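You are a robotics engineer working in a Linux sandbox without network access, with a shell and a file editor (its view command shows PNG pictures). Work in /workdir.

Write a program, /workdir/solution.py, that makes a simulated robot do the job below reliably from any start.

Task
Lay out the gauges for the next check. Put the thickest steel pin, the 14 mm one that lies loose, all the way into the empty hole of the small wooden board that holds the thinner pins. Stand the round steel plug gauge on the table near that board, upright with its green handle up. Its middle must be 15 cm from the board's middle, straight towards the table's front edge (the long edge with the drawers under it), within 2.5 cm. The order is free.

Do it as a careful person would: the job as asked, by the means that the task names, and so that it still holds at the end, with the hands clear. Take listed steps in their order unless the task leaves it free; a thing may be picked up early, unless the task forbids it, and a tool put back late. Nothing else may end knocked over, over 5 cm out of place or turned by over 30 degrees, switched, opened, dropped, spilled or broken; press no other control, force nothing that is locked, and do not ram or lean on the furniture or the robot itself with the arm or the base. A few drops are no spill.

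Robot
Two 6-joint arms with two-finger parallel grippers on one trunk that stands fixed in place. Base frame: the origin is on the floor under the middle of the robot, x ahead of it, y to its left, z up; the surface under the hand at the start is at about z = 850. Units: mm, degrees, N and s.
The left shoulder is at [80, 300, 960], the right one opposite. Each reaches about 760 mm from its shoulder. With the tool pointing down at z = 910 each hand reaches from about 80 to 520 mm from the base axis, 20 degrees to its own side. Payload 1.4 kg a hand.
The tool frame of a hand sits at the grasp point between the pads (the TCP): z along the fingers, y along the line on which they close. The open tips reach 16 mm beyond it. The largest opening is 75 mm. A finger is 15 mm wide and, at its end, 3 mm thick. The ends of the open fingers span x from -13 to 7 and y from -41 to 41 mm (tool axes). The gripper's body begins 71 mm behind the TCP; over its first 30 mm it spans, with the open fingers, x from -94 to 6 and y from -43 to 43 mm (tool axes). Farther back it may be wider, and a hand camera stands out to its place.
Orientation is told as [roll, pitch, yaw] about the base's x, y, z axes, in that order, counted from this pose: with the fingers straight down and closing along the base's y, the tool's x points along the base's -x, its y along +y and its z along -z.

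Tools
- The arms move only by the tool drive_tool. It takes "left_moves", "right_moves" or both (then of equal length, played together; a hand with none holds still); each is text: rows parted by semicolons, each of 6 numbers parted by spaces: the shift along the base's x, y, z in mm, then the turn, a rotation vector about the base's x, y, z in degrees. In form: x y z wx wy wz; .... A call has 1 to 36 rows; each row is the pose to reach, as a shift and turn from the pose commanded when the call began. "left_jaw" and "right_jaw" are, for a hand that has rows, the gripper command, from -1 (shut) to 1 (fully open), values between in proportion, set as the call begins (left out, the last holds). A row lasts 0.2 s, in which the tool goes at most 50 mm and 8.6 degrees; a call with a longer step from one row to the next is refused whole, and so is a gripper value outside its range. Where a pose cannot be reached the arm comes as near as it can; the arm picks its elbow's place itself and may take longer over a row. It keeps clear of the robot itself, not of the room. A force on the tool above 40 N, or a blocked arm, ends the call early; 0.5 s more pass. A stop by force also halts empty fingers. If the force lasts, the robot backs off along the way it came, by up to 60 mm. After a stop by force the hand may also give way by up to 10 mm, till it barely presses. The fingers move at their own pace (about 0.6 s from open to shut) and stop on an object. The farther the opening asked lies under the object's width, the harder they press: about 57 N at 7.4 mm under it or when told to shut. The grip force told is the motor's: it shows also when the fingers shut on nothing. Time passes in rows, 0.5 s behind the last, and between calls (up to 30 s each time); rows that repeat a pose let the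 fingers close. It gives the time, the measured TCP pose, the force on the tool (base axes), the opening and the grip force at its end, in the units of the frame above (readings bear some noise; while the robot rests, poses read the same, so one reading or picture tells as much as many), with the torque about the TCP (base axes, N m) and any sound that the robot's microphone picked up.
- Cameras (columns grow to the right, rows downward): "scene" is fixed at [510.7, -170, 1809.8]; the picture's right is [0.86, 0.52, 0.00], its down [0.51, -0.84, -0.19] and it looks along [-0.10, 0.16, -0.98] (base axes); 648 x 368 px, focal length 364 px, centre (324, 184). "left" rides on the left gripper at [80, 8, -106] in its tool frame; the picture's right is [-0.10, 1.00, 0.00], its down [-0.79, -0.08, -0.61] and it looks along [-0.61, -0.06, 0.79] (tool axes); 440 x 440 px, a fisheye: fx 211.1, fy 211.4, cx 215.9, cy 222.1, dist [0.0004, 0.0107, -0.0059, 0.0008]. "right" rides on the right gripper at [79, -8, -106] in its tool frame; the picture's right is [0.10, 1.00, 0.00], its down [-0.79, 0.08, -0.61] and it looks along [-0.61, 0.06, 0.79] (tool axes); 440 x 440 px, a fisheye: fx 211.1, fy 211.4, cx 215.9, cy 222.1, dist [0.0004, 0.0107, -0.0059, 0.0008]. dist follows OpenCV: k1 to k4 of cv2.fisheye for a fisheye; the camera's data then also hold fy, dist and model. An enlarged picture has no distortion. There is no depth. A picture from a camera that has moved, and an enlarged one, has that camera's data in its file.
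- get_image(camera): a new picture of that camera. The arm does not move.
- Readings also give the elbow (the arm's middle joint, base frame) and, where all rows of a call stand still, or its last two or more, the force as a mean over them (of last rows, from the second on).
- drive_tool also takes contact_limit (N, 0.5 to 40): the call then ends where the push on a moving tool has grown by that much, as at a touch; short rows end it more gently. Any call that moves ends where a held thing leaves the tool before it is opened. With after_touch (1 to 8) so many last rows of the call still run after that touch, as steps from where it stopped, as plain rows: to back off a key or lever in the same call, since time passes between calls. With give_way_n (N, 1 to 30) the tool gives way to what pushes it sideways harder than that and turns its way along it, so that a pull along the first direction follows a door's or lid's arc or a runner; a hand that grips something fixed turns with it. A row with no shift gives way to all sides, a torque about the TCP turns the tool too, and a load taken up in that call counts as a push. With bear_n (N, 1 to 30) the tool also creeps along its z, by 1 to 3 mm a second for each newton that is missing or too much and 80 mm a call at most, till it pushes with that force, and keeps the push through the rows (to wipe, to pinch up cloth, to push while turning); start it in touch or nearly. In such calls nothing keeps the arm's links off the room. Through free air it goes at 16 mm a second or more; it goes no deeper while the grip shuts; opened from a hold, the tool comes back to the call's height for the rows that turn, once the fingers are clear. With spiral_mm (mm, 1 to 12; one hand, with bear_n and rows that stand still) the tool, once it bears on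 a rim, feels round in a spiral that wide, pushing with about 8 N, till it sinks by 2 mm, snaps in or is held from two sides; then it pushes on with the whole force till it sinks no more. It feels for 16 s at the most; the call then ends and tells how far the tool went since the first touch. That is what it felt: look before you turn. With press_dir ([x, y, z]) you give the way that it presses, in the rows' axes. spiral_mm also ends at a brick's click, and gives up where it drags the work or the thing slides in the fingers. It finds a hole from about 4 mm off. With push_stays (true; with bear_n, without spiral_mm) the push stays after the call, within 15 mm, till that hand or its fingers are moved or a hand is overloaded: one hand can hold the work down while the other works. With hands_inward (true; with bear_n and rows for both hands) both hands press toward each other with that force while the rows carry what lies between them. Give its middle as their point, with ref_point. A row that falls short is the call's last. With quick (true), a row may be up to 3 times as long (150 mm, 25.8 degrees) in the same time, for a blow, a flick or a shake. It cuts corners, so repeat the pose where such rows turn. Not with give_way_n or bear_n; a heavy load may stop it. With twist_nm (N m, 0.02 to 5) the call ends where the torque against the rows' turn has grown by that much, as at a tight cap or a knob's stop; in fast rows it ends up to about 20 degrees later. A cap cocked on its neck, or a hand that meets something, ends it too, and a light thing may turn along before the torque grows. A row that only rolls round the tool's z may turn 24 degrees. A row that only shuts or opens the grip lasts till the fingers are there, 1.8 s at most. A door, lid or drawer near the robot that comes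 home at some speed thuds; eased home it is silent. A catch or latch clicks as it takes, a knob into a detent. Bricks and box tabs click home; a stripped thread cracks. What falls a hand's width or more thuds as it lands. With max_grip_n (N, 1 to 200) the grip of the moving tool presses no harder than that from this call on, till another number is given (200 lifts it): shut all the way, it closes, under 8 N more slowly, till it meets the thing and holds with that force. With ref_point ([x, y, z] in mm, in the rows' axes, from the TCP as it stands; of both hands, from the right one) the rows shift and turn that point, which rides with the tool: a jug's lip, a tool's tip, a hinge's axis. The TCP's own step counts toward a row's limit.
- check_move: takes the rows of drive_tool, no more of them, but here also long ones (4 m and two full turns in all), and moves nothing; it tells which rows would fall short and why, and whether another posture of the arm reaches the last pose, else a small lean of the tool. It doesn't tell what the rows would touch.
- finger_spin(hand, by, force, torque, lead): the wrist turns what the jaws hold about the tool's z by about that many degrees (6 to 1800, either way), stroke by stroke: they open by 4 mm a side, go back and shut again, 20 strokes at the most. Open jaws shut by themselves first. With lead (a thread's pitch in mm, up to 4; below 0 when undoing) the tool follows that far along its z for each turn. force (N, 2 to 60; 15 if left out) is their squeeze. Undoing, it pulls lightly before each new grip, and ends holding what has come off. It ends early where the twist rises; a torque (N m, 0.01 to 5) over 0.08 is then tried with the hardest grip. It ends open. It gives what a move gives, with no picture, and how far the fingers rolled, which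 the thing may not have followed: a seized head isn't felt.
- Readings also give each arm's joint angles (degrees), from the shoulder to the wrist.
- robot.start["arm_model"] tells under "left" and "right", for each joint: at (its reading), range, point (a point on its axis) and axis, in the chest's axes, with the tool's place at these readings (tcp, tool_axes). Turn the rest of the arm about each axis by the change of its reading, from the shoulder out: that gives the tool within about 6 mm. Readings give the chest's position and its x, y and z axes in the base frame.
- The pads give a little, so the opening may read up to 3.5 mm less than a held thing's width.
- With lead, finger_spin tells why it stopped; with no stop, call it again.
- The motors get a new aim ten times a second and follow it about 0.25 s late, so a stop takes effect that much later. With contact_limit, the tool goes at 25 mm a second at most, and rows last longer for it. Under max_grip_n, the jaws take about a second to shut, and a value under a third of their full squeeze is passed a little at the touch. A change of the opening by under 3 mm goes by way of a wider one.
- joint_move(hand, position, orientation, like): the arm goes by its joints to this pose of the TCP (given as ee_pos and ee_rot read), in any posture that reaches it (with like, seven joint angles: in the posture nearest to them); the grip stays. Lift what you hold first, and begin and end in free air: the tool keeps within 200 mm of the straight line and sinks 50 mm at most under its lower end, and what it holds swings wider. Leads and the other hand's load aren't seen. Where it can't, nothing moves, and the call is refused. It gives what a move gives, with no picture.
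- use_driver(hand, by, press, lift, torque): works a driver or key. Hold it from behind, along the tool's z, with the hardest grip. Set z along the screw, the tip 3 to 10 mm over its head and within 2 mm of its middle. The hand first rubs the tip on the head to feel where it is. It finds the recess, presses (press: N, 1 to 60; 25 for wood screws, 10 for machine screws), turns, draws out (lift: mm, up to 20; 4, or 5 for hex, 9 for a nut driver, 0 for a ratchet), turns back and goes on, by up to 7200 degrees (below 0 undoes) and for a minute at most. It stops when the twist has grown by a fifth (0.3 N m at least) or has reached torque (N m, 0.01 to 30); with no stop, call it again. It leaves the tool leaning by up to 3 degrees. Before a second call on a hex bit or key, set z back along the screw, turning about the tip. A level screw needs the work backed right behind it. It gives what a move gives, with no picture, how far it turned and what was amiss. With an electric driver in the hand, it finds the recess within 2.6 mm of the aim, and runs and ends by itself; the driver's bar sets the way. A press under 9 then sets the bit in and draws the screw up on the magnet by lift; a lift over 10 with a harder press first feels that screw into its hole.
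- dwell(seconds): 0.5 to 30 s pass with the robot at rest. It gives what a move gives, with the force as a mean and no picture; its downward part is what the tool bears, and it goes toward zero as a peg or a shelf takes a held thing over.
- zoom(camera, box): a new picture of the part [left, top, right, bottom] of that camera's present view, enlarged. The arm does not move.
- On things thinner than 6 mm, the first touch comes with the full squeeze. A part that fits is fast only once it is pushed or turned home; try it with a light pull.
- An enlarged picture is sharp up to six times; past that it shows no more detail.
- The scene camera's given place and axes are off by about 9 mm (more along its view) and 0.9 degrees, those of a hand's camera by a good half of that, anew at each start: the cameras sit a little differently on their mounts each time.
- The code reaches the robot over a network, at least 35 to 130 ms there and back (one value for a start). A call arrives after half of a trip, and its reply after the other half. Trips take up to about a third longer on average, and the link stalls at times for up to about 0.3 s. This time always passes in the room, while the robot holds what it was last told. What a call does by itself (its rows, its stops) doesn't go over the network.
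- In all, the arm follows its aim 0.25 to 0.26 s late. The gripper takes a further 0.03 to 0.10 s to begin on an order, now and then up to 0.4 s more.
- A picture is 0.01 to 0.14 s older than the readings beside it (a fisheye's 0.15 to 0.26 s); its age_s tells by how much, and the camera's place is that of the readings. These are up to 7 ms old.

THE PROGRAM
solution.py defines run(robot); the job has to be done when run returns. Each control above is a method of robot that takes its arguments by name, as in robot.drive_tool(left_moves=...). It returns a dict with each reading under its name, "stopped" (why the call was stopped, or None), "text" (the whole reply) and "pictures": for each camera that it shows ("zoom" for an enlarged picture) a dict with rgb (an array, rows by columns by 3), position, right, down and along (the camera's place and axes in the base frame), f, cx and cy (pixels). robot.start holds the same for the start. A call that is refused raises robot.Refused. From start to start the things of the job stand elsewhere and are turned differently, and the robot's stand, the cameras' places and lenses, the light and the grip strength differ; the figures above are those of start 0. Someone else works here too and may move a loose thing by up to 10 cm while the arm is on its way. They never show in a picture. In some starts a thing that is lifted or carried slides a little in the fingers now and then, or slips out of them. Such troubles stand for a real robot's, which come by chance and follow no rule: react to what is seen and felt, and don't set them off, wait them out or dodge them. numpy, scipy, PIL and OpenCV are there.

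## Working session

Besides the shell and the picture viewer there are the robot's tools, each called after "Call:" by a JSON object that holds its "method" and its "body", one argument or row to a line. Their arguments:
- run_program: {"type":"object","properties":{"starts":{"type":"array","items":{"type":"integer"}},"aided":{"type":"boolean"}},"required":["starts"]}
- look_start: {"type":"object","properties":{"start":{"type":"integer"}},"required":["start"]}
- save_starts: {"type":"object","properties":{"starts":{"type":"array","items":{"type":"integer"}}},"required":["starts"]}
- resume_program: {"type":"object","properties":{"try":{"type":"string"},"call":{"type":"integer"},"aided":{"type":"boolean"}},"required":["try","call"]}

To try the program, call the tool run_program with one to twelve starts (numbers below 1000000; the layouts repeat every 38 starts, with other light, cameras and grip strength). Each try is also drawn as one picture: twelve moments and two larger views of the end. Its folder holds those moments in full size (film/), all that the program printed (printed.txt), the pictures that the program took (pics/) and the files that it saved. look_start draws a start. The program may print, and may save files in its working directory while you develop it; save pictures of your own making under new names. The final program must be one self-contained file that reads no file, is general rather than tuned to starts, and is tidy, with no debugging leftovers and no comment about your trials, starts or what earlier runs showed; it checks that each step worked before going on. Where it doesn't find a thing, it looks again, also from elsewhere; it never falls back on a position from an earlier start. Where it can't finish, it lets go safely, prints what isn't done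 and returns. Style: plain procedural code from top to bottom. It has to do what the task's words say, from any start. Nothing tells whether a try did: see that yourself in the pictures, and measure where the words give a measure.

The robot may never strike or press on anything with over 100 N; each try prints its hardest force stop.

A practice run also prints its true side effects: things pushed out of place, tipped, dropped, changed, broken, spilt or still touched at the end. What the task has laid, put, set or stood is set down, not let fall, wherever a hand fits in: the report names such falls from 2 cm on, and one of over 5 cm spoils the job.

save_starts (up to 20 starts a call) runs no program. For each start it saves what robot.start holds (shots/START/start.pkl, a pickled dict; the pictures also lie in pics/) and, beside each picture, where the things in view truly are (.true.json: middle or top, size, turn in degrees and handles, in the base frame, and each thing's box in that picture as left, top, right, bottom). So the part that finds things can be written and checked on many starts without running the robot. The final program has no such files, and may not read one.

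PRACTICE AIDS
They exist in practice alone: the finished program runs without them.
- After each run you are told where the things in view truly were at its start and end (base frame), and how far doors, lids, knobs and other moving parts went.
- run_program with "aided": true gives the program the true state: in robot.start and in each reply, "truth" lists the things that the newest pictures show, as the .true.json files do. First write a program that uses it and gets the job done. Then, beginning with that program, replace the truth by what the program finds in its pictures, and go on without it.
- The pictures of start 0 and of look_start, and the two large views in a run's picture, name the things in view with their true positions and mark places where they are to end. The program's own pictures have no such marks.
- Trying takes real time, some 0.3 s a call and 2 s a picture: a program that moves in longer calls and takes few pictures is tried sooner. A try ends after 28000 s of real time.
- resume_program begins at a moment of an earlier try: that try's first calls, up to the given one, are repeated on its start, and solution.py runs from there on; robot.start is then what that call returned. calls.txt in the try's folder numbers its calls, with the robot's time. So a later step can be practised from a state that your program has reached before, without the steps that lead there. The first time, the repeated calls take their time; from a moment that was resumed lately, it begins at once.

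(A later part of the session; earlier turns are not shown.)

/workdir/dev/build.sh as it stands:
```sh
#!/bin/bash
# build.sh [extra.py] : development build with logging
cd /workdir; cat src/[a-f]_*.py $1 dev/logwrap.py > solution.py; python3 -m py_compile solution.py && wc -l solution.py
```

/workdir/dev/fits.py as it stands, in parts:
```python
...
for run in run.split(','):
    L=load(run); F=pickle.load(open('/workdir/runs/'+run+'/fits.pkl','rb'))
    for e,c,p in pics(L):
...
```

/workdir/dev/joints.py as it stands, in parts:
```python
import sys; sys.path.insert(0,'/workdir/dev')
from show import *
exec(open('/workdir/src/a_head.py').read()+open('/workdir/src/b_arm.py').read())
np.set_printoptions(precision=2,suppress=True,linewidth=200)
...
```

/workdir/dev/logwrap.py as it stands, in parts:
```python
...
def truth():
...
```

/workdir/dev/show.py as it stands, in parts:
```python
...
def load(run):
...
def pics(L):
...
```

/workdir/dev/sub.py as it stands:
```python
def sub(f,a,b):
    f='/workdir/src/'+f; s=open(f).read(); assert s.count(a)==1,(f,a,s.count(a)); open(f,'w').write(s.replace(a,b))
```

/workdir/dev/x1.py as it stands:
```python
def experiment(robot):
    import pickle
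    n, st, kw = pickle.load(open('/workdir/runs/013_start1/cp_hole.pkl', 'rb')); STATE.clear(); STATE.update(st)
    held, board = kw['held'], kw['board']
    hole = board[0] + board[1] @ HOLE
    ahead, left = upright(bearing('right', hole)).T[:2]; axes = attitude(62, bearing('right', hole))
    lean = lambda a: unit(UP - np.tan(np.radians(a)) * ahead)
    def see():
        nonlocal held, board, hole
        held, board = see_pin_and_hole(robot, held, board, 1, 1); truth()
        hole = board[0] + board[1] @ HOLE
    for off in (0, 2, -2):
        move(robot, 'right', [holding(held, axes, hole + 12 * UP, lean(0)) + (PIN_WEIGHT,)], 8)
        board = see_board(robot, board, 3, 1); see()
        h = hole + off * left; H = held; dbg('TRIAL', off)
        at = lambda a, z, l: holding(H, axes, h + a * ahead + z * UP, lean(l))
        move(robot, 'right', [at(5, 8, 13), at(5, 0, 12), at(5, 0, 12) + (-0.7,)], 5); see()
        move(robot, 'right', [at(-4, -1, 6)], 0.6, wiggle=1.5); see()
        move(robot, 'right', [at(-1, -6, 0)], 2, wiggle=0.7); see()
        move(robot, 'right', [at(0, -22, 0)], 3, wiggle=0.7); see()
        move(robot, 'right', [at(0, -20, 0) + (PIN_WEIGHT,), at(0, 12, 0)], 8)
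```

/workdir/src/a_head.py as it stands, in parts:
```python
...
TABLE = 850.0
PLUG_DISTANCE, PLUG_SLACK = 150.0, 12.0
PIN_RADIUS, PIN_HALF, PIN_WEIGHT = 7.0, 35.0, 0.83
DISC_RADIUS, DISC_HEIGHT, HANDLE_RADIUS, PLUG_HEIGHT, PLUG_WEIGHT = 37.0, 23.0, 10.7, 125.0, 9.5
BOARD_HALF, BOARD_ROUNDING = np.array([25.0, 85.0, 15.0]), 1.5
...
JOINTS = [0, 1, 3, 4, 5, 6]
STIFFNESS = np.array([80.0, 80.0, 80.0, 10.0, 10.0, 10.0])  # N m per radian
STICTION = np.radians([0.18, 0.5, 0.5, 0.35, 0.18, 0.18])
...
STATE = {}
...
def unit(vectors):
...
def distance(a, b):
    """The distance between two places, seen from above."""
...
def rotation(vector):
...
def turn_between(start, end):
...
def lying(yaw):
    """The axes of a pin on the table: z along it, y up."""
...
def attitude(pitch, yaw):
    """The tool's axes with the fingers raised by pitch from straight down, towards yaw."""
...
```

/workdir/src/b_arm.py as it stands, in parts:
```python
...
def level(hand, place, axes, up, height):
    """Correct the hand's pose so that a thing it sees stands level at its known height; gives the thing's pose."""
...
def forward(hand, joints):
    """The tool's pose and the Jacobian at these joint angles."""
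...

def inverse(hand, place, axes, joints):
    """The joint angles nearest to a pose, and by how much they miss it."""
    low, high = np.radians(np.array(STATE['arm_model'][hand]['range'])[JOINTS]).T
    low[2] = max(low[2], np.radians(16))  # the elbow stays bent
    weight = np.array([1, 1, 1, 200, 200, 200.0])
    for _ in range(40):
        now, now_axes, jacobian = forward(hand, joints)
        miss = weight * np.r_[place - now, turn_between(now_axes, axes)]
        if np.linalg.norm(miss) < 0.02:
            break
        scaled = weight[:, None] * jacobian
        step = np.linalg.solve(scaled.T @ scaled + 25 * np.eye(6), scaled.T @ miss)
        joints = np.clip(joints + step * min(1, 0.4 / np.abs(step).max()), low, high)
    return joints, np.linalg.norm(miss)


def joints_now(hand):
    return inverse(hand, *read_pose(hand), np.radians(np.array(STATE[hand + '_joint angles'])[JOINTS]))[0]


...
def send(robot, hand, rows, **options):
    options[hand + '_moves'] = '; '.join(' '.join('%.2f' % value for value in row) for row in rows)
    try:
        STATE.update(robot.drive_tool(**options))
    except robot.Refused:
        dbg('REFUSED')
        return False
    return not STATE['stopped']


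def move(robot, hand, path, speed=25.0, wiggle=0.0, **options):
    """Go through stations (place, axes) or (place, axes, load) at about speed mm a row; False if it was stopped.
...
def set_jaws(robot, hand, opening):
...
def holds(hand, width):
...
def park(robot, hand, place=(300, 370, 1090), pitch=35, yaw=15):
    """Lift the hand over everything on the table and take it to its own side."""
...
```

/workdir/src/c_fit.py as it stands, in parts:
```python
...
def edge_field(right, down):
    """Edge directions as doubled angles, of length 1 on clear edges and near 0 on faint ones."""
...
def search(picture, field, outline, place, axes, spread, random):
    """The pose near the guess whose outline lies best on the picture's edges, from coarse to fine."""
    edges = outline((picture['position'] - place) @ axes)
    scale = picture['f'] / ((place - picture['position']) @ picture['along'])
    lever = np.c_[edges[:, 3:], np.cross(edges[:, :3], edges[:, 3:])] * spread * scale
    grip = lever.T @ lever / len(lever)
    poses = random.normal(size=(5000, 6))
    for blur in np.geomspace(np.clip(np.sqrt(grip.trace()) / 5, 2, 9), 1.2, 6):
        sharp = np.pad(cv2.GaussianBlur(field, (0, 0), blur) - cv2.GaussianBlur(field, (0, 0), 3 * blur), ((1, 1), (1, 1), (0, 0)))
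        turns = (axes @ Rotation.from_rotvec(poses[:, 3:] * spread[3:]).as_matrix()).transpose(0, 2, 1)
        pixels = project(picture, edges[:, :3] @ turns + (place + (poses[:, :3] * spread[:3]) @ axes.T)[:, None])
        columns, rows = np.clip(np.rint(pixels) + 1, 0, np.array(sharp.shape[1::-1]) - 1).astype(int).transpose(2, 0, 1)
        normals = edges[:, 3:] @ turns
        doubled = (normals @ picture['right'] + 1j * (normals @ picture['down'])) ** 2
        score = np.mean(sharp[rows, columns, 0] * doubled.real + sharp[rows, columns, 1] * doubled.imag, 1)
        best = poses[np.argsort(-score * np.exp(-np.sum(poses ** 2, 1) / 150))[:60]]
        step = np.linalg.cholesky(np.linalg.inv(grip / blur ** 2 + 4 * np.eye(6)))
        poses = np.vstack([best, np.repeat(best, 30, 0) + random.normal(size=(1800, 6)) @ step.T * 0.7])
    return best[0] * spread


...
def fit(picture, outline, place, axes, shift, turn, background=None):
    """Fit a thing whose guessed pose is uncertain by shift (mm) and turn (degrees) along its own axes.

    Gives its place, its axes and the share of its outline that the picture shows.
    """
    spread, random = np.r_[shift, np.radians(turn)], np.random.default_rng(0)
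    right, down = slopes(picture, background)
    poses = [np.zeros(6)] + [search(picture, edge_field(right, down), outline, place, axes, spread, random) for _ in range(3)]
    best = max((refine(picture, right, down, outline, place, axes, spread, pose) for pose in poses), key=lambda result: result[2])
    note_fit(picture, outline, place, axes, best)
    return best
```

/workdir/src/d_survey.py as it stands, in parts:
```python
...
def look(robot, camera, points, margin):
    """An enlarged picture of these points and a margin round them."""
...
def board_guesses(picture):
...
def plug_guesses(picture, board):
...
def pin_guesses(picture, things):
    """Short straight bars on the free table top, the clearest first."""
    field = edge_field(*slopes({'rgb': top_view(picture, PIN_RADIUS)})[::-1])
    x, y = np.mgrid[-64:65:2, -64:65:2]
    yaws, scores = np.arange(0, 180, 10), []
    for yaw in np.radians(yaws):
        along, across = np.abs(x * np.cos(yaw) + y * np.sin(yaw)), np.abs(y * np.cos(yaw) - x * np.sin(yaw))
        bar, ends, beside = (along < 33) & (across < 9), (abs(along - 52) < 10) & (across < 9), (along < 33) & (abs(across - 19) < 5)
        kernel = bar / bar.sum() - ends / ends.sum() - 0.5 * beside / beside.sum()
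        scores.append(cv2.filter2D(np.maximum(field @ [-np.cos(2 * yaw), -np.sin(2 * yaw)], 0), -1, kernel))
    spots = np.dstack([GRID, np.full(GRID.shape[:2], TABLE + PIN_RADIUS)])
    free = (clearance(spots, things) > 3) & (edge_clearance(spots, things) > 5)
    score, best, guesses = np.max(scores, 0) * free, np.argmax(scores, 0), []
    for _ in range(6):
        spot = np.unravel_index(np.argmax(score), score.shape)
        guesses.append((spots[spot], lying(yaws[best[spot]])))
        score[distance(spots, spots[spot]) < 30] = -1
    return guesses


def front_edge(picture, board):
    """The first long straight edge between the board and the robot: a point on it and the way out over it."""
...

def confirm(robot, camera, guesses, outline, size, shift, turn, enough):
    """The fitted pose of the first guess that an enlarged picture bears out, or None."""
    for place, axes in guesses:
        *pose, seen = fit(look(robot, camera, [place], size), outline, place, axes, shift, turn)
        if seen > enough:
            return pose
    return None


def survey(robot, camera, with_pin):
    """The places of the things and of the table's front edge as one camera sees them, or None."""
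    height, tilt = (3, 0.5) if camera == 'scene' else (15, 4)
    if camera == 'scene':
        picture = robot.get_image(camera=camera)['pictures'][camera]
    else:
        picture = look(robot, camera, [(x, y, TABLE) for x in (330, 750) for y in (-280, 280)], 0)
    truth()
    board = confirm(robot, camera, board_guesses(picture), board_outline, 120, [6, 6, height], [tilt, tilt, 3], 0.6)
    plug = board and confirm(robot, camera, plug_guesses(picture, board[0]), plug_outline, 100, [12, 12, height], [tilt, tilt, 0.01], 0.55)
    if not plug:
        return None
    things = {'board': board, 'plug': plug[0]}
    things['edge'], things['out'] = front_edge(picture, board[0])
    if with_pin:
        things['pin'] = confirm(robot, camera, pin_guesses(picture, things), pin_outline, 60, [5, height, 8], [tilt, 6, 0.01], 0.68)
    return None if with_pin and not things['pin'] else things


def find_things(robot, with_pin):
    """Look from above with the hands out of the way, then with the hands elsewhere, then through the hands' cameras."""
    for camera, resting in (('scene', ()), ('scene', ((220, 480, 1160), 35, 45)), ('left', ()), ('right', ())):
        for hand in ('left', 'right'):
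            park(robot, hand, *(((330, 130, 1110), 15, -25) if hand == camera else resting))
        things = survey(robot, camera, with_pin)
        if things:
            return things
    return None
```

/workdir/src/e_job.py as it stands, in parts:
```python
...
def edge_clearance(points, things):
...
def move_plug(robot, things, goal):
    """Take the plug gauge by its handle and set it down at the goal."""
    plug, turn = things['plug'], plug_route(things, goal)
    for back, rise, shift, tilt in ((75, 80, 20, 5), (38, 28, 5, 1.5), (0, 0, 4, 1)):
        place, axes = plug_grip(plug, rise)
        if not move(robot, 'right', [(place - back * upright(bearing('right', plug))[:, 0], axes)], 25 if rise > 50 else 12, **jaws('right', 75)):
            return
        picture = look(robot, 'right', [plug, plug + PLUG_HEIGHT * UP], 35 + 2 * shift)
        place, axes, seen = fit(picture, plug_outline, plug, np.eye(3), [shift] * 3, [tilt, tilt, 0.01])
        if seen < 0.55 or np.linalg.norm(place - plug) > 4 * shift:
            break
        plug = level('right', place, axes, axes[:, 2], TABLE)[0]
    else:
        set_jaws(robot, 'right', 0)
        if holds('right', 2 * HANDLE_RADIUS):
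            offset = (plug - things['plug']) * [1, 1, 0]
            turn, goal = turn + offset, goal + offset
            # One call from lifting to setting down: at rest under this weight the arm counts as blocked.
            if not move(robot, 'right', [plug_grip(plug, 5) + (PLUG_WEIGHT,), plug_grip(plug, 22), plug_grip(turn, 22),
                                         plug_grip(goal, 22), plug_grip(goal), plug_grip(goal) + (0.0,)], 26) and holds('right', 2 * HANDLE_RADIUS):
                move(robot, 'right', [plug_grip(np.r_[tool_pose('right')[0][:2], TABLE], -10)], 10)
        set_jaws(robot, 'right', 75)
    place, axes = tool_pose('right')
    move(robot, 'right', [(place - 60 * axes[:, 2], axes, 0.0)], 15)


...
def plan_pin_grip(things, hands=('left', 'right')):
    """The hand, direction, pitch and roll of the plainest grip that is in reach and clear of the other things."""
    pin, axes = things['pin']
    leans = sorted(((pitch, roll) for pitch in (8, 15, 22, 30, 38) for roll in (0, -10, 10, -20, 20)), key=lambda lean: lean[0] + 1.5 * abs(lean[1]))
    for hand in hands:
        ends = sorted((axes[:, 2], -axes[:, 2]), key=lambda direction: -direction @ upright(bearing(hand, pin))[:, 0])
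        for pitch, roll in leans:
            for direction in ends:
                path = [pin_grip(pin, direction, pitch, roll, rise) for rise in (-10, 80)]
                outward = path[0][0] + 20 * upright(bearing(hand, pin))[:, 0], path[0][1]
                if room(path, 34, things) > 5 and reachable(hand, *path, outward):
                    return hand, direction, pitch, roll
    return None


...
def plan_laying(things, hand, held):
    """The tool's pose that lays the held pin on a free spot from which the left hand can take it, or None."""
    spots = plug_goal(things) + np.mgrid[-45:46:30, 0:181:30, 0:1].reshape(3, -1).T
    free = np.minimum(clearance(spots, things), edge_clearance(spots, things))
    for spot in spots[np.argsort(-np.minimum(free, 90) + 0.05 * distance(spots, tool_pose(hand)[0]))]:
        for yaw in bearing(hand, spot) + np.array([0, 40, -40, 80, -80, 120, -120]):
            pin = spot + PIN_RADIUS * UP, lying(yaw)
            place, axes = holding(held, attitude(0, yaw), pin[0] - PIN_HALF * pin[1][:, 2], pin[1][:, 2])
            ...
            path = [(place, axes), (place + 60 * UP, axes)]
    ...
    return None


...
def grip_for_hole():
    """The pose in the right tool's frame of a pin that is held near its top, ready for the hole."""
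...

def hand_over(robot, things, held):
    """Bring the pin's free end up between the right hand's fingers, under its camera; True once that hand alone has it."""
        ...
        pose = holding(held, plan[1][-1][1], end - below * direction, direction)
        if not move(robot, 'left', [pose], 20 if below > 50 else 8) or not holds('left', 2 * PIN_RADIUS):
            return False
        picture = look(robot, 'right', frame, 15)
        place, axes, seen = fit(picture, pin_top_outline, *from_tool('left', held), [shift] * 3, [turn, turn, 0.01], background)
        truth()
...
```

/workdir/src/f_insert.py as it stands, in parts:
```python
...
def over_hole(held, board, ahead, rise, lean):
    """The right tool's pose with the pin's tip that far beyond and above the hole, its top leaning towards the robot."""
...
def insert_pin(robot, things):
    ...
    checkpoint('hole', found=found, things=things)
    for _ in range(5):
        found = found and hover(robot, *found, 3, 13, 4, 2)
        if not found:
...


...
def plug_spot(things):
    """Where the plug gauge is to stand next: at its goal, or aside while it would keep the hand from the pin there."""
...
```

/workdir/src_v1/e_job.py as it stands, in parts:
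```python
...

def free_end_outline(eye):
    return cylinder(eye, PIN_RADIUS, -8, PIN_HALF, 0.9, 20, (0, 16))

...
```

```bash
cd /workdir; cat > /tmp/ed.py <<'E'
import sys; sys.path.insert(0,'/workdir/dev')
from sub import sub
sub('b_arm.py','''def inverse(hand, place, axes, joints):
    """The joint angles nearest to a pose, and by how much they miss it."""
    low, high = np.radians(np.array(STATE['arm_model'][hand]['range'])[JOINTS]).T
    low[2] = max(low[2], np.radians(16))  # the elbow stays bent
    weight = np.array([1, 1, 1, 200, 200, 200.0])
    for _ in range(40):
        now, now_axes, jacobian = forward(hand, joints)
        miss = weight * np.r_[place - now, turn_between(now_axes, axes)]
        if np.linalg.norm(miss) < 0.02:
            break
        scaled = weight[:, None] * jacobian
        step = np.linalg.solve(scaled.T @ scaled + 25 * np.eye(6), scaled.T @ miss)
        joints = np.clip(joints + step * min(1, 0.4 / np.abs(step).max()), low, high)
    return joints, np.linalg.norm(miss)
''','''def inverse(hand, place, axes, joints, margins=MARGINS):
    """The joint angles nearest to a pose, and by how much they miss it."""
    low, high = np.radians(np.array(STATE['arm_model'][hand]['range'])[JOINTS]).T
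    low, high, weight = low + margins, high - margins, np.array([1, 1, 1, 200, 200, 200.0])
    joints = np.clip(joints, low, high)
    for _ in range(60):
        now, now_axes, jacobian = forward(hand, joints)
        miss, scaled = weight * np.r_[place - now, turn_between(now_axes, axes)], weight[:, None] * jacobian
        scaled[:, np.where(miss @ scaled < 0, joints <= low, joints >= high)] = 0
        step = np.linalg.solve(scaled.T @ scaled + (100 * np.linalg.norm(miss) + 1) * np.eye(6), miss @ scaled)
        joints = np.clip(joints + step, low, high)
        if np.abs(step).max() < 1e-4:
            break
    return joints, np.linalg.norm(miss)
''')
sub('b_arm.py',"np.radians(np.array(STATE[hand + '_joint angles'])[JOINTS]))[0]","np.radians(np.array(STATE[hand + '_joint angles'])[JOINTS]), 0)[0]")
sub('a_head.py',"STIFFNESS =","MARGINS = np.radians([3, 3, 25, 3, 3, 3])  # kept from the joints' ends; a straight elbow is hard to steer\nSTIFFNESS =")
sub('b_arm.py',"    return not STATE['stopped']","    return not STATE['stopped'] and 'out of reach' not in STATE['text']")
sub('e_job.py',"path[0][0] + 20 * upright","path[0][0] + 12 * upright")
sub('c_fit.py','''    """The pose near the guess whose outline lies best on the picture's edges, from coarse to fine."""''','''    """The pose near the guess whose outline lies best on the picture's edges, from coarse to fine, and some close to it."""''')
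sub('c_fit.py',"    return best[0] * spread\n","""    nearby = random.normal(size=(2, 6)) @ np.linalg.cholesky(np.linalg.inv(grip / 16 + 4 * np.eye(6))).T
    return (best[0] + np.vstack([np.zeros(6), nearby, -nearby])) * spread
""")
sub('c_fit.py',"""    poses = [np.zeros(6)] + [search(picture, edge_field(right, down), outline, place, axes, spread, random) for _ in range(3)]
""","""    poses = np.vstack([np.zeros(6)] + [search(picture, edge_field(right, down), outline, place, axes, spread, random) for _ in range(3)])
""")
E
python3 /tmp/ed.py
cat > dev/refit.py <<'E'
# refit.py runs filter : refit logged pictures with the present src; prints changes
import sys,time; sys.path.insert(0,'/workdir/dev'); from show import *
exec(''.join(open(f).read() for f in sorted(glob.glob('/workdir/src/[a-f]_*.py'))))
note_fit=lambda *a:None; dbg=note_fit
np.set_printoptions(precision=1,suppress=True,linewidth=200)
T=0;N=0
for d in sorted(sum((glob.glob('/workdir/runs/'+r) for r in sys.argv[1].split(',')),[])):
    run=d.split('/')[-1]; L=load(run); F=pickle.load(open(d+'/fits.pkl','rb')); P={e['n']:(e,p) for e,c,p in pics(L) if c=='zoom'}
    bgs=[n for n,(e,p) in P.items() if 'hand_over' in e['stack'] and not any(f['n']==n for f in F)]
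    for f in F:
        if f['name']=='<lambda>': continue
        e,p=P[f['n']]; n=f['n']; name=f['name'].replace('free_end','pin_top'); cam=e['kw']['camera']; seen=f['seen']; caller=f['caller']
        if not eval(sys.argv[2]): continue
        bg=P[max(b for b in bgs if b<n)][1] if f['bg'] else None
        t=time.time(); b=fit({**p,**f['view']},globals()[name],*f['guess'],f['shift'],f['turn'],bg); T+=time.time()-t; N+=1
        if abs(b[2]-seen)>0.06 or np.linalg.norm(b[0]-f['best'][0])>1.5: print(run,n,name,cam,caller,'%.2f -> %.2f'%(seen,b[2]),b[0]-f['best'][0])
print(N,T/N)
E
python3 dev/refit.py "016*" "True"
```

```text
016_start0 10 pin_outline scene confirm 0.60 -> 0.97 [-0.1  2.9  0.5]
016_start0 11 pin_outline scene confirm 0.15 -> 0.18 [-11.8  -3.5  -0.3]
016_start0 13 pin_outline scene confirm 0.45 -> 0.49 [0.1 2.2 0.1]
016_start0 15 pin_outline scene confirm 0.05 -> 0.07 [-2.2  0.7 -0.1]
016_start0 21 pin_outline scene confirm 0.56 -> 0.99 [-0.1  2.8  0.5]
016_start0 23 pin_outline scene confirm 0.46 -> 0.47 [ 0.1 -2.1  0.2]
016_start0 24 pin_outline scene confirm 0.24 -> 0.25 [-3.1  0.4 -0.2]
016_start0 26 pin_outline scene confirm 0.44 -> 0.45 [0.  4.4 1.5]
016_start0 62 pin_outline scene confirm 0.63 -> 0.97 [-0.1  3.1 -0. ]
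016_start0 65 pin_outline scene confirm 0.26 -> 0.29 [-1.   2.3 -0.1]
016_start0 73 pin_outline scene confirm 0.56 -> 0.98 [-0.1  2.9  0.3]
016_start0 76 pin_outline scene confirm 0.46 -> 0.49 [ 0.1 -2.2 -0. ]
016_start0 78 pin_outline scene confirm 0.20 -> 0.28 [-2.2  1.8 -0.2]
016_start0 84 board_outline left confirm 0.58 -> 0.65 [ 3.6 -4.9 -2.5]
016_start0 94 plug_outline right confirm 0.67 -> 0.77 [-0. -0.  0.]
016_start0 102 pin_outline left pick_pin 0.48 -> 0.51 [ 1.4 -0.5 -1.4]
016_start0 108 pin_outline scene confirm 0.63 -> 0.97 [-0.1  3.   0.1]
016_start0 109 pin_outline scene confirm 0.20 -> 0.17 [7.9 2.4 0.3]
016_start0 110 pin_outline scene confirm 0.26 -> 0.26 [ 7.7 -1.9  0.6]
016_start0 119 pin_outline scene confirm 0.56 -> 0.98 [-0.1  2.8  0.5]
016_start0 120 pin_outline scene confirm 0.18 -> 0.20 [-2.2 -0.8  0. ]
016_start0 121 pin_outline scene confirm 0.45 -> 0.49 [0.  2.2 0. ]
016_start0 123 pin_outline scene confirm 0.46 -> 0.49 [-0.1  3.7  0.3]
016_start0 130 board_outline left confirm 0.61 -> 0.70 [ 0.4  3.9 -0.1]
016_start0 138 plug_outline right confirm 0.72 -> 0.79 [ 0.2  0.1 -0.2]
016_start0 140 pin_outline right confirm 0.73 -> 0.76 [ 2.3  0.6 -0.3]
016_start0 144 pin_outline left pick_pin 0.47 -> 0.50 [-5.1  1.8  6.2]
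016_start0 154 pin_outline left pick_pin 0.41 -> 0.46 [44.3  2.6  2.4]
016_start0 160 pin_outline scene confirm 0.18 -> 0.19 [ 0.6 -3.7 -0.2]
016_start3 10 pin_outline scene confirm 0.32 -> 0.35 [ 0.2 -2.8 -0.9]
016_start3 47 pin_outline scene confirm 0.78 -> 0.97 [ 0.3  2.9 -1.2]
190 0.4318282001896908
```

```bash
cd /workdir; cat > /tmp/ed.py <<'E'
import sys; sys.path.insert(0,'/workdir/dev')
from sub import sub
sub('a_head.py',"PLUG_DISTANCE, PLUG_SLACK = 150.0, 12.0\n","PLUG_DISTANCE, PLUG_SLACK = 150.0, 12.0\nWORK_AREA = 380.0  # the radius round the board in which the pin is looked for\n")
sub('d_survey.py',"(edge_clearance(spots, things) > 5)","(edge_clearance(spots, things) > 5) & (distance(spots, things['board'][0]) < WORK_AREA)")
sub('d_survey.py',"for _ in range(6):\n        spot","for _ in range(5):\n        spot")
s=open('/workdir/src/d_survey.py').read()
s=s[:s.index('def confirm(')]+'''def confirm(robot, camera, guesses, outline, size, shift, turn, enough):
    """The fitted pose of the guess that enlarged pictures bear out best, or None."""
    best = None
    for place, axes in guesses:
        *pose, seen = fit(look(robot, camera, [place], size), outline, place, axes, shift, turn)
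        if seen > 0.75:
            return pose
        if seen > enough:
            best, enough = pose, seen
    return best


def overview(robot, camera):
    if camera == 'scene':
        return robot.get_image(camera=camera)['pictures'][camera]
    return look(robot, camera, [(x, y, TABLE) for x in (330, 750) for y in (-280, 280)], 0)


def survey(robot, camera, with_pin):
    """The places of the things and of the table's front edge as one camera sees them, or None."""
    picture, (height, tilt) = overview(robot, camera), (3, 0.5) if camera == 'scene' else (15, 4)
    truth()
    board = confirm(robot, camera, board_guesses(picture), board_outline, 120, [6, 6, height], [tilt, tilt, 3], 0.6)
    if board and camera != 'scene':
        board = level(camera, *board, board[1][:, 2], TABLE + 2 * BOARD_HALF[2])
        picture, height, tilt = overview(robot, camera), 5, 1
    plug = board and confirm(robot, camera, plug_guesses(picture, board[0]), plug_outline, 100, [12, 12, height], [tilt, tilt, 0.01], 0.5)
    if not plug:
        return None
    things = {'board': board, 'plug': plug[0]}
    things['edge'], things['out'] = front_edge(picture, board[0])
    if with_pin:
        things['pin'] = confirm(robot, camera, pin_guesses(picture, things), pin_outline, 60, [5, height, 8], [tilt, 6, 0.01], 0.64)
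    return None if with_pin and not things['pin'] else things


def find_things(robot, with_pin):
    """Look from above with the hands out of the way, then with the hands elsewhere, then through the hands' cameras."""
    for camera, resting in (('scene', ()), ('scene', ((220, 480, 1140), 40, 45)), ('left', ()), ('right', ())):
        for hand in ('left', 'right'):
            park(robot, hand, *(((350, 150, 1090), 28, -25) if hand == camera else resting))
        things = survey(robot, camera, with_pin)
        if things:
            return things
    return None
'''
open('/workdir/src/d_survey.py','w').write(s)
sub('e_job.py','''        if not move(robot, 'left', [pose], 20 if below > 50 else 8) or not holds('left', 2 * PIN_RADIUS):
            return False
''','''        move(robot, 'left', [pose], 20 if below > 50 else 8)
        if not holds('left', 2 * PIN_RADIUS):
            return False
''')
sub('e_job.py','''            break
    set_jaws(robot, 'right', 0)
    if not holds('right', 2 * PIN_RADIUS):''','''            break
    if np.linalg.norm(place - middle) > 7:
        return False
    set_jaws(robot, 'right', 0)
    if not holds('right', 2 * PIN_RADIUS):''')
E
python3 /tmp/ed.py
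cat > dev/t9.py <<'E'
import pickle,json,glob,time
exec(''.join(open(f).read() for f in sorted(glob.glob('/workdir/src/[a-f]_*.py'))))
np.set_printoptions(precision=1,suppress=True,linewidth=200)
st=pickle.load(open('/workdir/shots/0/start.pkl','rb')); STATE.update(st)
for h in('left','right'): STATE[h+' error']=(np.zeros(3),np.eye(3))
q0=joints_now('left'); print(np.degrees(q0))
for p,pi,y in (((300,370,1090),35,15),((220,480,1140),40,45),((350,150,1090),28,-25),((601,450,1050),38,-4),((285,315,1115),34,10)):
    t=time.time(); q,m=inverse('left',np.array(p,float),attitude(pi,y),q0); print(p,np.degrees(q),round(m,2),round(time.time()-t,3), forward('left',q)[0])
for b in ((680,80),(580,-20),(580,80)):
  board=(np.array([*b,880.]),np.eye(3)); q=joints_now('right')
  for a in ((-70,140,8),(-40,85,8),(-80,120,8),(3,13,8),(5,0,12),(0,-6,0),(10,-6,0),(0,-22,0)):
    q,m=inverse('right',*over_hole(grip_for_hole(),board,*a),q); print(b,a,np.degrees(q),round(m,1))
  for dx,dy in((0,0),(100,0),(70,70),(0,100),(0,-100),(70,-70),(-60,0),(50,-220),(0,-300)):
    things={'board':board,'plug':np.array([b[0]-150,b[1],850.]),'edge':np.array([b[0]-298,0,850.]),'out':np.array([-1.,0,0]),'pin':(np.array([b[0]-195+dx,b[1]+120+dy,857.]),lying(0))}
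    t=time.time(); g=plan_pin_grip(things); print('   ',dx,dy,g,plug_spot(things),round(time.time()-t,1))
  for hand,held in (('right',grip_for_hole()),('left',((np.array([24*-.99,0,12.])),attitude(8,0).T@lying(0))),('right',((np.array([24*-.99,0,12.])),attitude(8,0).T@lying(0)))):
    t=time.time(); p=plan_laying(things,hand,held); print('  lay',hand,p and (p[0],p[1][:,2]),round(time.time()-t,1))
E
python3 dev/t9.py
```

```text
[ 0.2 26.3 92.5 61.9 90.3 -0.3]
(300, 370, 1090) [-16.6 -22.3 100.7  66.5  89.1  -1.3] 0.0 0.001 [ 300.  370. 1090.]
(220, 480, 1140) [-49.8 -23.   90.4  72.7  86.9  -3.7] 0.0 0.002 [ 220.  480. 1140.]
(350, 150, 1090) [27.7  0.1 80.6 71.3 91.3  2.4] 0.0 0.001 [ 350.  150. 1090.]
(601, 450, 1050) [-18.1  48.   27.   66.2  76.7 -17.2] 12.62 0.002 [ 594.9  447.8 1045.4]
(285, 315, 1115) [ -1.7 -23.2  94.2  75.2  94.6   6.9] 0.0 0.001 [ 285.  315. 1115.]
(680, 80) (-70, 140, 8) [27.  28.4 75.5  3.1 90.  -0. ] 0.0
(680, 80) (-40, 85, 8) [27.  36.7 75.  -4.7 90.  -0. ] 0.0
(680, 80) (-80, 120, 8) [27.  26.2 83.3 -2.5 90.  -0. ] 0.0
(680, 80) (3, 13, 8) [ 27.   51.3  66.4 -10.7  90.   -0. ] 0.0
(680, 80) (5, 0, 12) [ 27.   51.2  73.5 -21.7  90.   -0. ] 0.0
(680, 80) (0, -6, 0) [27.  57.6 52.   5.4 90.  -0. ] 0.0
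(680, 80) (10, -6, 0) [27.  61.4 44.8  8.8 90.  -0. ] 0.0
(680, 80) (0, -22, 0) [27.  58.3 54.4  2.3 90.  -0. ] 0.0
    0 0 ('left', array([1., 0., 0.]), 8, 0) [530.  80. 850.] 0.0
    100 0 ('left', array([1., 0., 0.]), 22, 0) [530.  80. 850.] 0.0
    70 70 ('left', array([1., 0., 0.]), 15, 0) [530.  80. 850.] 0.0
    0 100 ('left', array([1., 0., 0.]), 8, 0) [530.  80. 850.] 0.0
    0 -100 ('left', array([1., 0., 0.]), 30, 0) [530.  80. 850.] 0.0
    70 -70 None [ 530. -160.  850.] 0.2
    -60 0 ('left', array([1., 0., 0.]), 8, 0) [530.  80. 850.] 0.0
    50 -220 ('left', array([1., 0., 0.]), 30, 0) [530.  80. 850.] 0.1
    0 -300 ('left', array([1., 0., 0.]), 38, 0) [530.  80. 850.] 0.3
  lay right None 0.4
  lay left (array([459.9, 262.4, 866.7]), array([ 0.1, -0. , -1. ])) 0.0
  lay right None 0.4
(580, -20) (-70, 140, 8) [ 22.5  -1.1 112.3  -4.1  90.   -0. ] 0.0
(580, -20) (-40, 85, 8) [ 22.5   8.1 115.3 -16.4  90.   -0. ] 0.0
(580, -20) (-80, 120, 8) [ 22.5  -2.6 118.3  -8.7  90.   -0. ] 0.0
(580, -20) (3, 13, 8) [ 22.5  23.7 113.  -29.7  90.   -0. ] 0.0
(580, -20) (5, 0, 12) [ 22.5  25.9 117.9 -40.8  90.   -0. ] 0.0
(580, -20) (0, -6, 0) [ 22.5  26.8 105.3 -17.2  90.   -0. ] 0.0
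(580, -20) (10, -6, 0) [ 22.5  28.7 102.4 -16.1  90.   -0. ] 0.0
(580, -20) (0, -22, 0) [ 22.5  28.6 106.8 -20.4  90.   -0. ] 0.0
    0 0 ('left', array([1., 0., 0.]), 8, 0) [430. -20. 850.] 0.0
    100 0 ('left', array([1., 0., 0.]), 8, 0) [430. -20. 850.] 0.0
    70 70 ('left', array([1., 0., 0.]), 8, 0) [430. -20. 850.] 0.0
    0 100 ('left', array([1., 0., 0.]), 8, 0) [430. -20. 850.] 0.0
    0 -100 ('left', array([1., 0., 0.]), 30, 0) [430. -20. 850.] 0.0
    70 -70 None [ 430. -260.  850.] 0.2
    -60 0 ('left', array([1., 0., 0.]), 8, 0) [430. -20. 850.] 0.0
    50 -220 ('left', array([1., 0., 0.]), 22, -10) [430. -20. 850.] 0.2
    0 -300 ('left', array([1., 0., 0.]), 22, -20) [430. -20. 850.] 0.4
  lay right (array([360. , 104. , 866.6]), array([ 0.4, -0.1, -0.9])) 0.0
  lay left (array([361.9, 170. , 866.7]), array([ 0.1, -0.1, -1. ])) 0.0
  lay right (array([368.4,  51.1, 866.7]), array([ 0.1,  0.1, -1. ])) 0.2
(580, 80) (-70, 140, 8) [ 31.3   8.7 101.8  -3.5  90.   -0. ] 0.0
(580, 80) (-40, 85, 8) [ 31.3  17.5 103.6 -14.1  90.   -0. ] 0.0
(580, 80) (-80, 120, 8) [ 31.3   7.2 108.1  -8.3  90.   -0. ] 0.0
(580, 80) (3, 13, 8) [ 31.3  32.2  99.6 -24.9  90.   -0. ] 0.0
(580, 80) (5, 0, 12) [ 31.3  33.8 104.8 -35.6  90.   -0. ] 0.0
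(580, 80) (0, -6, 0) [ 31.3  35.8  91.  -11.8  90.   -0. ] 0.0
(580, 80) (10, -6, 0) [ 31.3  37.8  87.5 -10.4  90.   -0. ] 0.0
(580, 80) (0, -22, 0) [ 31.3  37.2  92.5 -14.8  90.   -0. ] 0.0
    0 0 ('left', array([1., 0., 0.]), 8, 0) [430.  80. 850.] 0.0
    100 0 ('left', array([1., 0., 0.]), 8, 0) [430.  80. 850.] 0.0
    70 70 ('left', array([1., 0., 0.]), 8, 0) [430.  80. 850.] 0.0
    0 100 ('left', array([1., 0., 0.]), 8, 0) [430.  80. 850.] 0.0
    0 -100 ('left', array([1., 0., 0.]), 30, 0) [430.  80. 850.] 0.0
    70 -70 None [ 430. -160.  850.] 0.2
    -60 0 ('left', array([1., 0., 0.]), 8, 0) [430.  80. 850.] 0.0
    50 -220 ('left', array([1., 0., 0.]), 15, 0) [430.  80. 850.] 0.0
    0 -300 ('left', array([1., 0., 0.]), 22, 0) [430.  80. 850.] 0.1
  lay right (array([359.9, 142.8, 866.6]), array([ 0.4, -0. , -0.9])) 0.3
  lay left (array([360. , 263.1, 866.7]), array([ 0.1, -0. , -1. ])) 0.0
  lay right None 0.3
```

```bash
cd /workdir; cat > /tmp/q.py <<'E'
import pickle,json,glob,time
exec(''.join(open(f).read() for f in sorted(glob.glob('/workdir/src/[a-f]_*.py'))))
np.set_printoptions(precision=1,suppress=True,linewidth=200)
st=pickle.load(open('/workdir/shots/0/start.pkl','rb')); STATE.update(st)
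m=STATE['arm_model']['left']; P=np.array(m['point']); print(P)
a=P[3]-P[1]; b=P[4]-P[3]
for e in (2,8,14,20,27,33,37,40,45,52):
    print(e, np.linalg.norm(a+rotation(unit(np.array(m['axis'][3]))*np.radians(e-m['at'][3]))@b).round(1))
E
python3 /tmp/q.py
```

```text
[[ 60.  300.  -40.9]
 [ 80.  299.9   0. ]
 [ 80.  299.9   0. ]
 [197.3 299.4 236.5]
 [440.8 298.4 170.6]
 [479.3 298.2  96.1]
 [439.3 298.6  61.3]]
2 513.5
8 515.6
14 516.3
20 515.5
27 512.8
33 509.0
37 505.7
40 502.8
45 497.2
52 487.8
```

```bash
cd /workdir; cat > /tmp/ed.py <<'E'
import sys; sys.path.insert(0,'/workdir/dev')
from sub import sub
sub('a_head.py',"np.radians([3, 3, 25, 3, 3, 3])","np.radians([3, 3, 35, 3, 3, 3])")
sub('e_job.py',"np.mgrid[-45:46:30, 0:181:30, 0:1]","np.mgrid[-75:46:30, -150:181:30, 0:1]")
sub('e_job.py',"path[0][0] + 12 * upright","path[0][0] + 10 * upright")
E
python3 /tmp/ed.py; python3 dev/t9.py | grep -v "^(" ; dev/build.sh
```

```text
[ 0.2 26.3 92.5 61.9 90.3 -0.3]
    0 0 ('left', array([1., 0., 0.]), 8, 0) [530.  80. 850.] 0.0
    100 0 ('left', array([1., 0., 0.]), 22, 0) [530.  80. 850.] 0.0
    70 70 ('left', array([1., 0., 0.]), 15, 0) [530.  80. 850.] 0.0
    0 100 ('left', array([1., 0., 0.]), 8, 0) [530.  80. 850.] 0.0
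    0 -100 ('left', array([1., 0., 0.]), 30, 0) [530.  80. 850.] 0.0
    70 -70 None [ 530. -160.  850.] 0.2
    -60 0 ('left', array([1., 0., 0.]), 8, 0) [530.  80. 850.] 0.0
    50 -220 ('left', array([1., 0., 0.]), 38, 0) [530.  80. 850.] 0.2
    0 -300 ('left', array([1., 0., 0.]), 30, -10) [530.  80. 850.] 0.3
  lay right (array([463.5, -56.8, 866.6]), array([ 0.4, -0.2, -0.9])) 0.1
  lay left (array([459.9, 262.4, 866.7]), array([ 0.1, -0. , -1. ])) 0.0
  lay right (array([462.8, -82. , 866.7]), array([ 0.1,  0.1, -1. ])) 0.1
    0 0 ('left', array([1., 0., 0.]), 8, 0) [430. -20. 850.] 0.0
    100 0 ('left', array([1., 0., 0.]), 8, 0) [430. -20. 850.] 0.0
    70 70 ('left', array([1., 0., 0.]), 8, 0) [430. -20. 850.] 0.0
    0 100 ('left', array([1., 0., 0.]), 8, 0) [430. -20. 850.] 0.0
    0 -100 ('left', array([1., 0., 0.]), 30, 0) [430. -20. 850.] 0.0
    70 -70 None [ 430. -260.  850.] 0.2
    -60 0 ('left', array([1., 0., 0.]), 8, 0) [430. -20. 850.] 0.0
    50 -220 ('left', array([1., 0., 0.]), 38, 0) [430. -20. 850.] 0.2
    0 -300 ('left', array([1., 0., 0.]), 30, -20) [430. -20. 850.] 0.5
  lay right (array([ 398.3, -191.5,  866.6]), array([-0.2,  0.4, -0.9])) 0.1
  lay left (array([361.9, 170. , 866.7]), array([ 0.1, -0.1, -1. ])) 0.0
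  lay right (array([ 361.6, -179.4,  866.7]), array([ 0.1,  0.1, -1. ])) 0.1
    0 0 ('left', array([1., 0., 0.]), 8, 0) [430.  80. 850.] 0.0
    100 0 ('left', array([1., 0., 0.]), 8, 0) [430.  80. 850.] 0.0
    70 70 ('left', array([1., 0., 0.]), 8, 0) [430.  80. 850.] 0.0
    0 100 ('left', array([1., 0., 0.]), 8, 0) [430.  80. 850.] 0.0
    0 -100 ('left', array([1., 0., 0.]), 30, 0) [430.  80. 850.] 0.0
    70 -70 None [ 430. -160.  850.] 0.2
    -60 0 ('left', array([1., 0., 0.]), 8, 0) [430.  80. 850.] 0.0
    50 -220 ('left', array([1., 0., 0.]), 15, 0) [430.  80. 850.] 0.0
    0 -300 ('left', array([1., 0., 0.]), 22, 0) [430.  80. 850.] 0.1
  lay right (array([374.2, -47.2, 866.6]), array([ 0.2, -0.4, -0.9])) 0.0
  lay left (array([360. , 263.1, 866.7]), array([ 0.1, -0. , -1. ])) 0.0
  lay right (array([364.4, -84.6, 866.7]), array([ 0.1,  0.1, -1. ])) 0.0
989 solution.py
```

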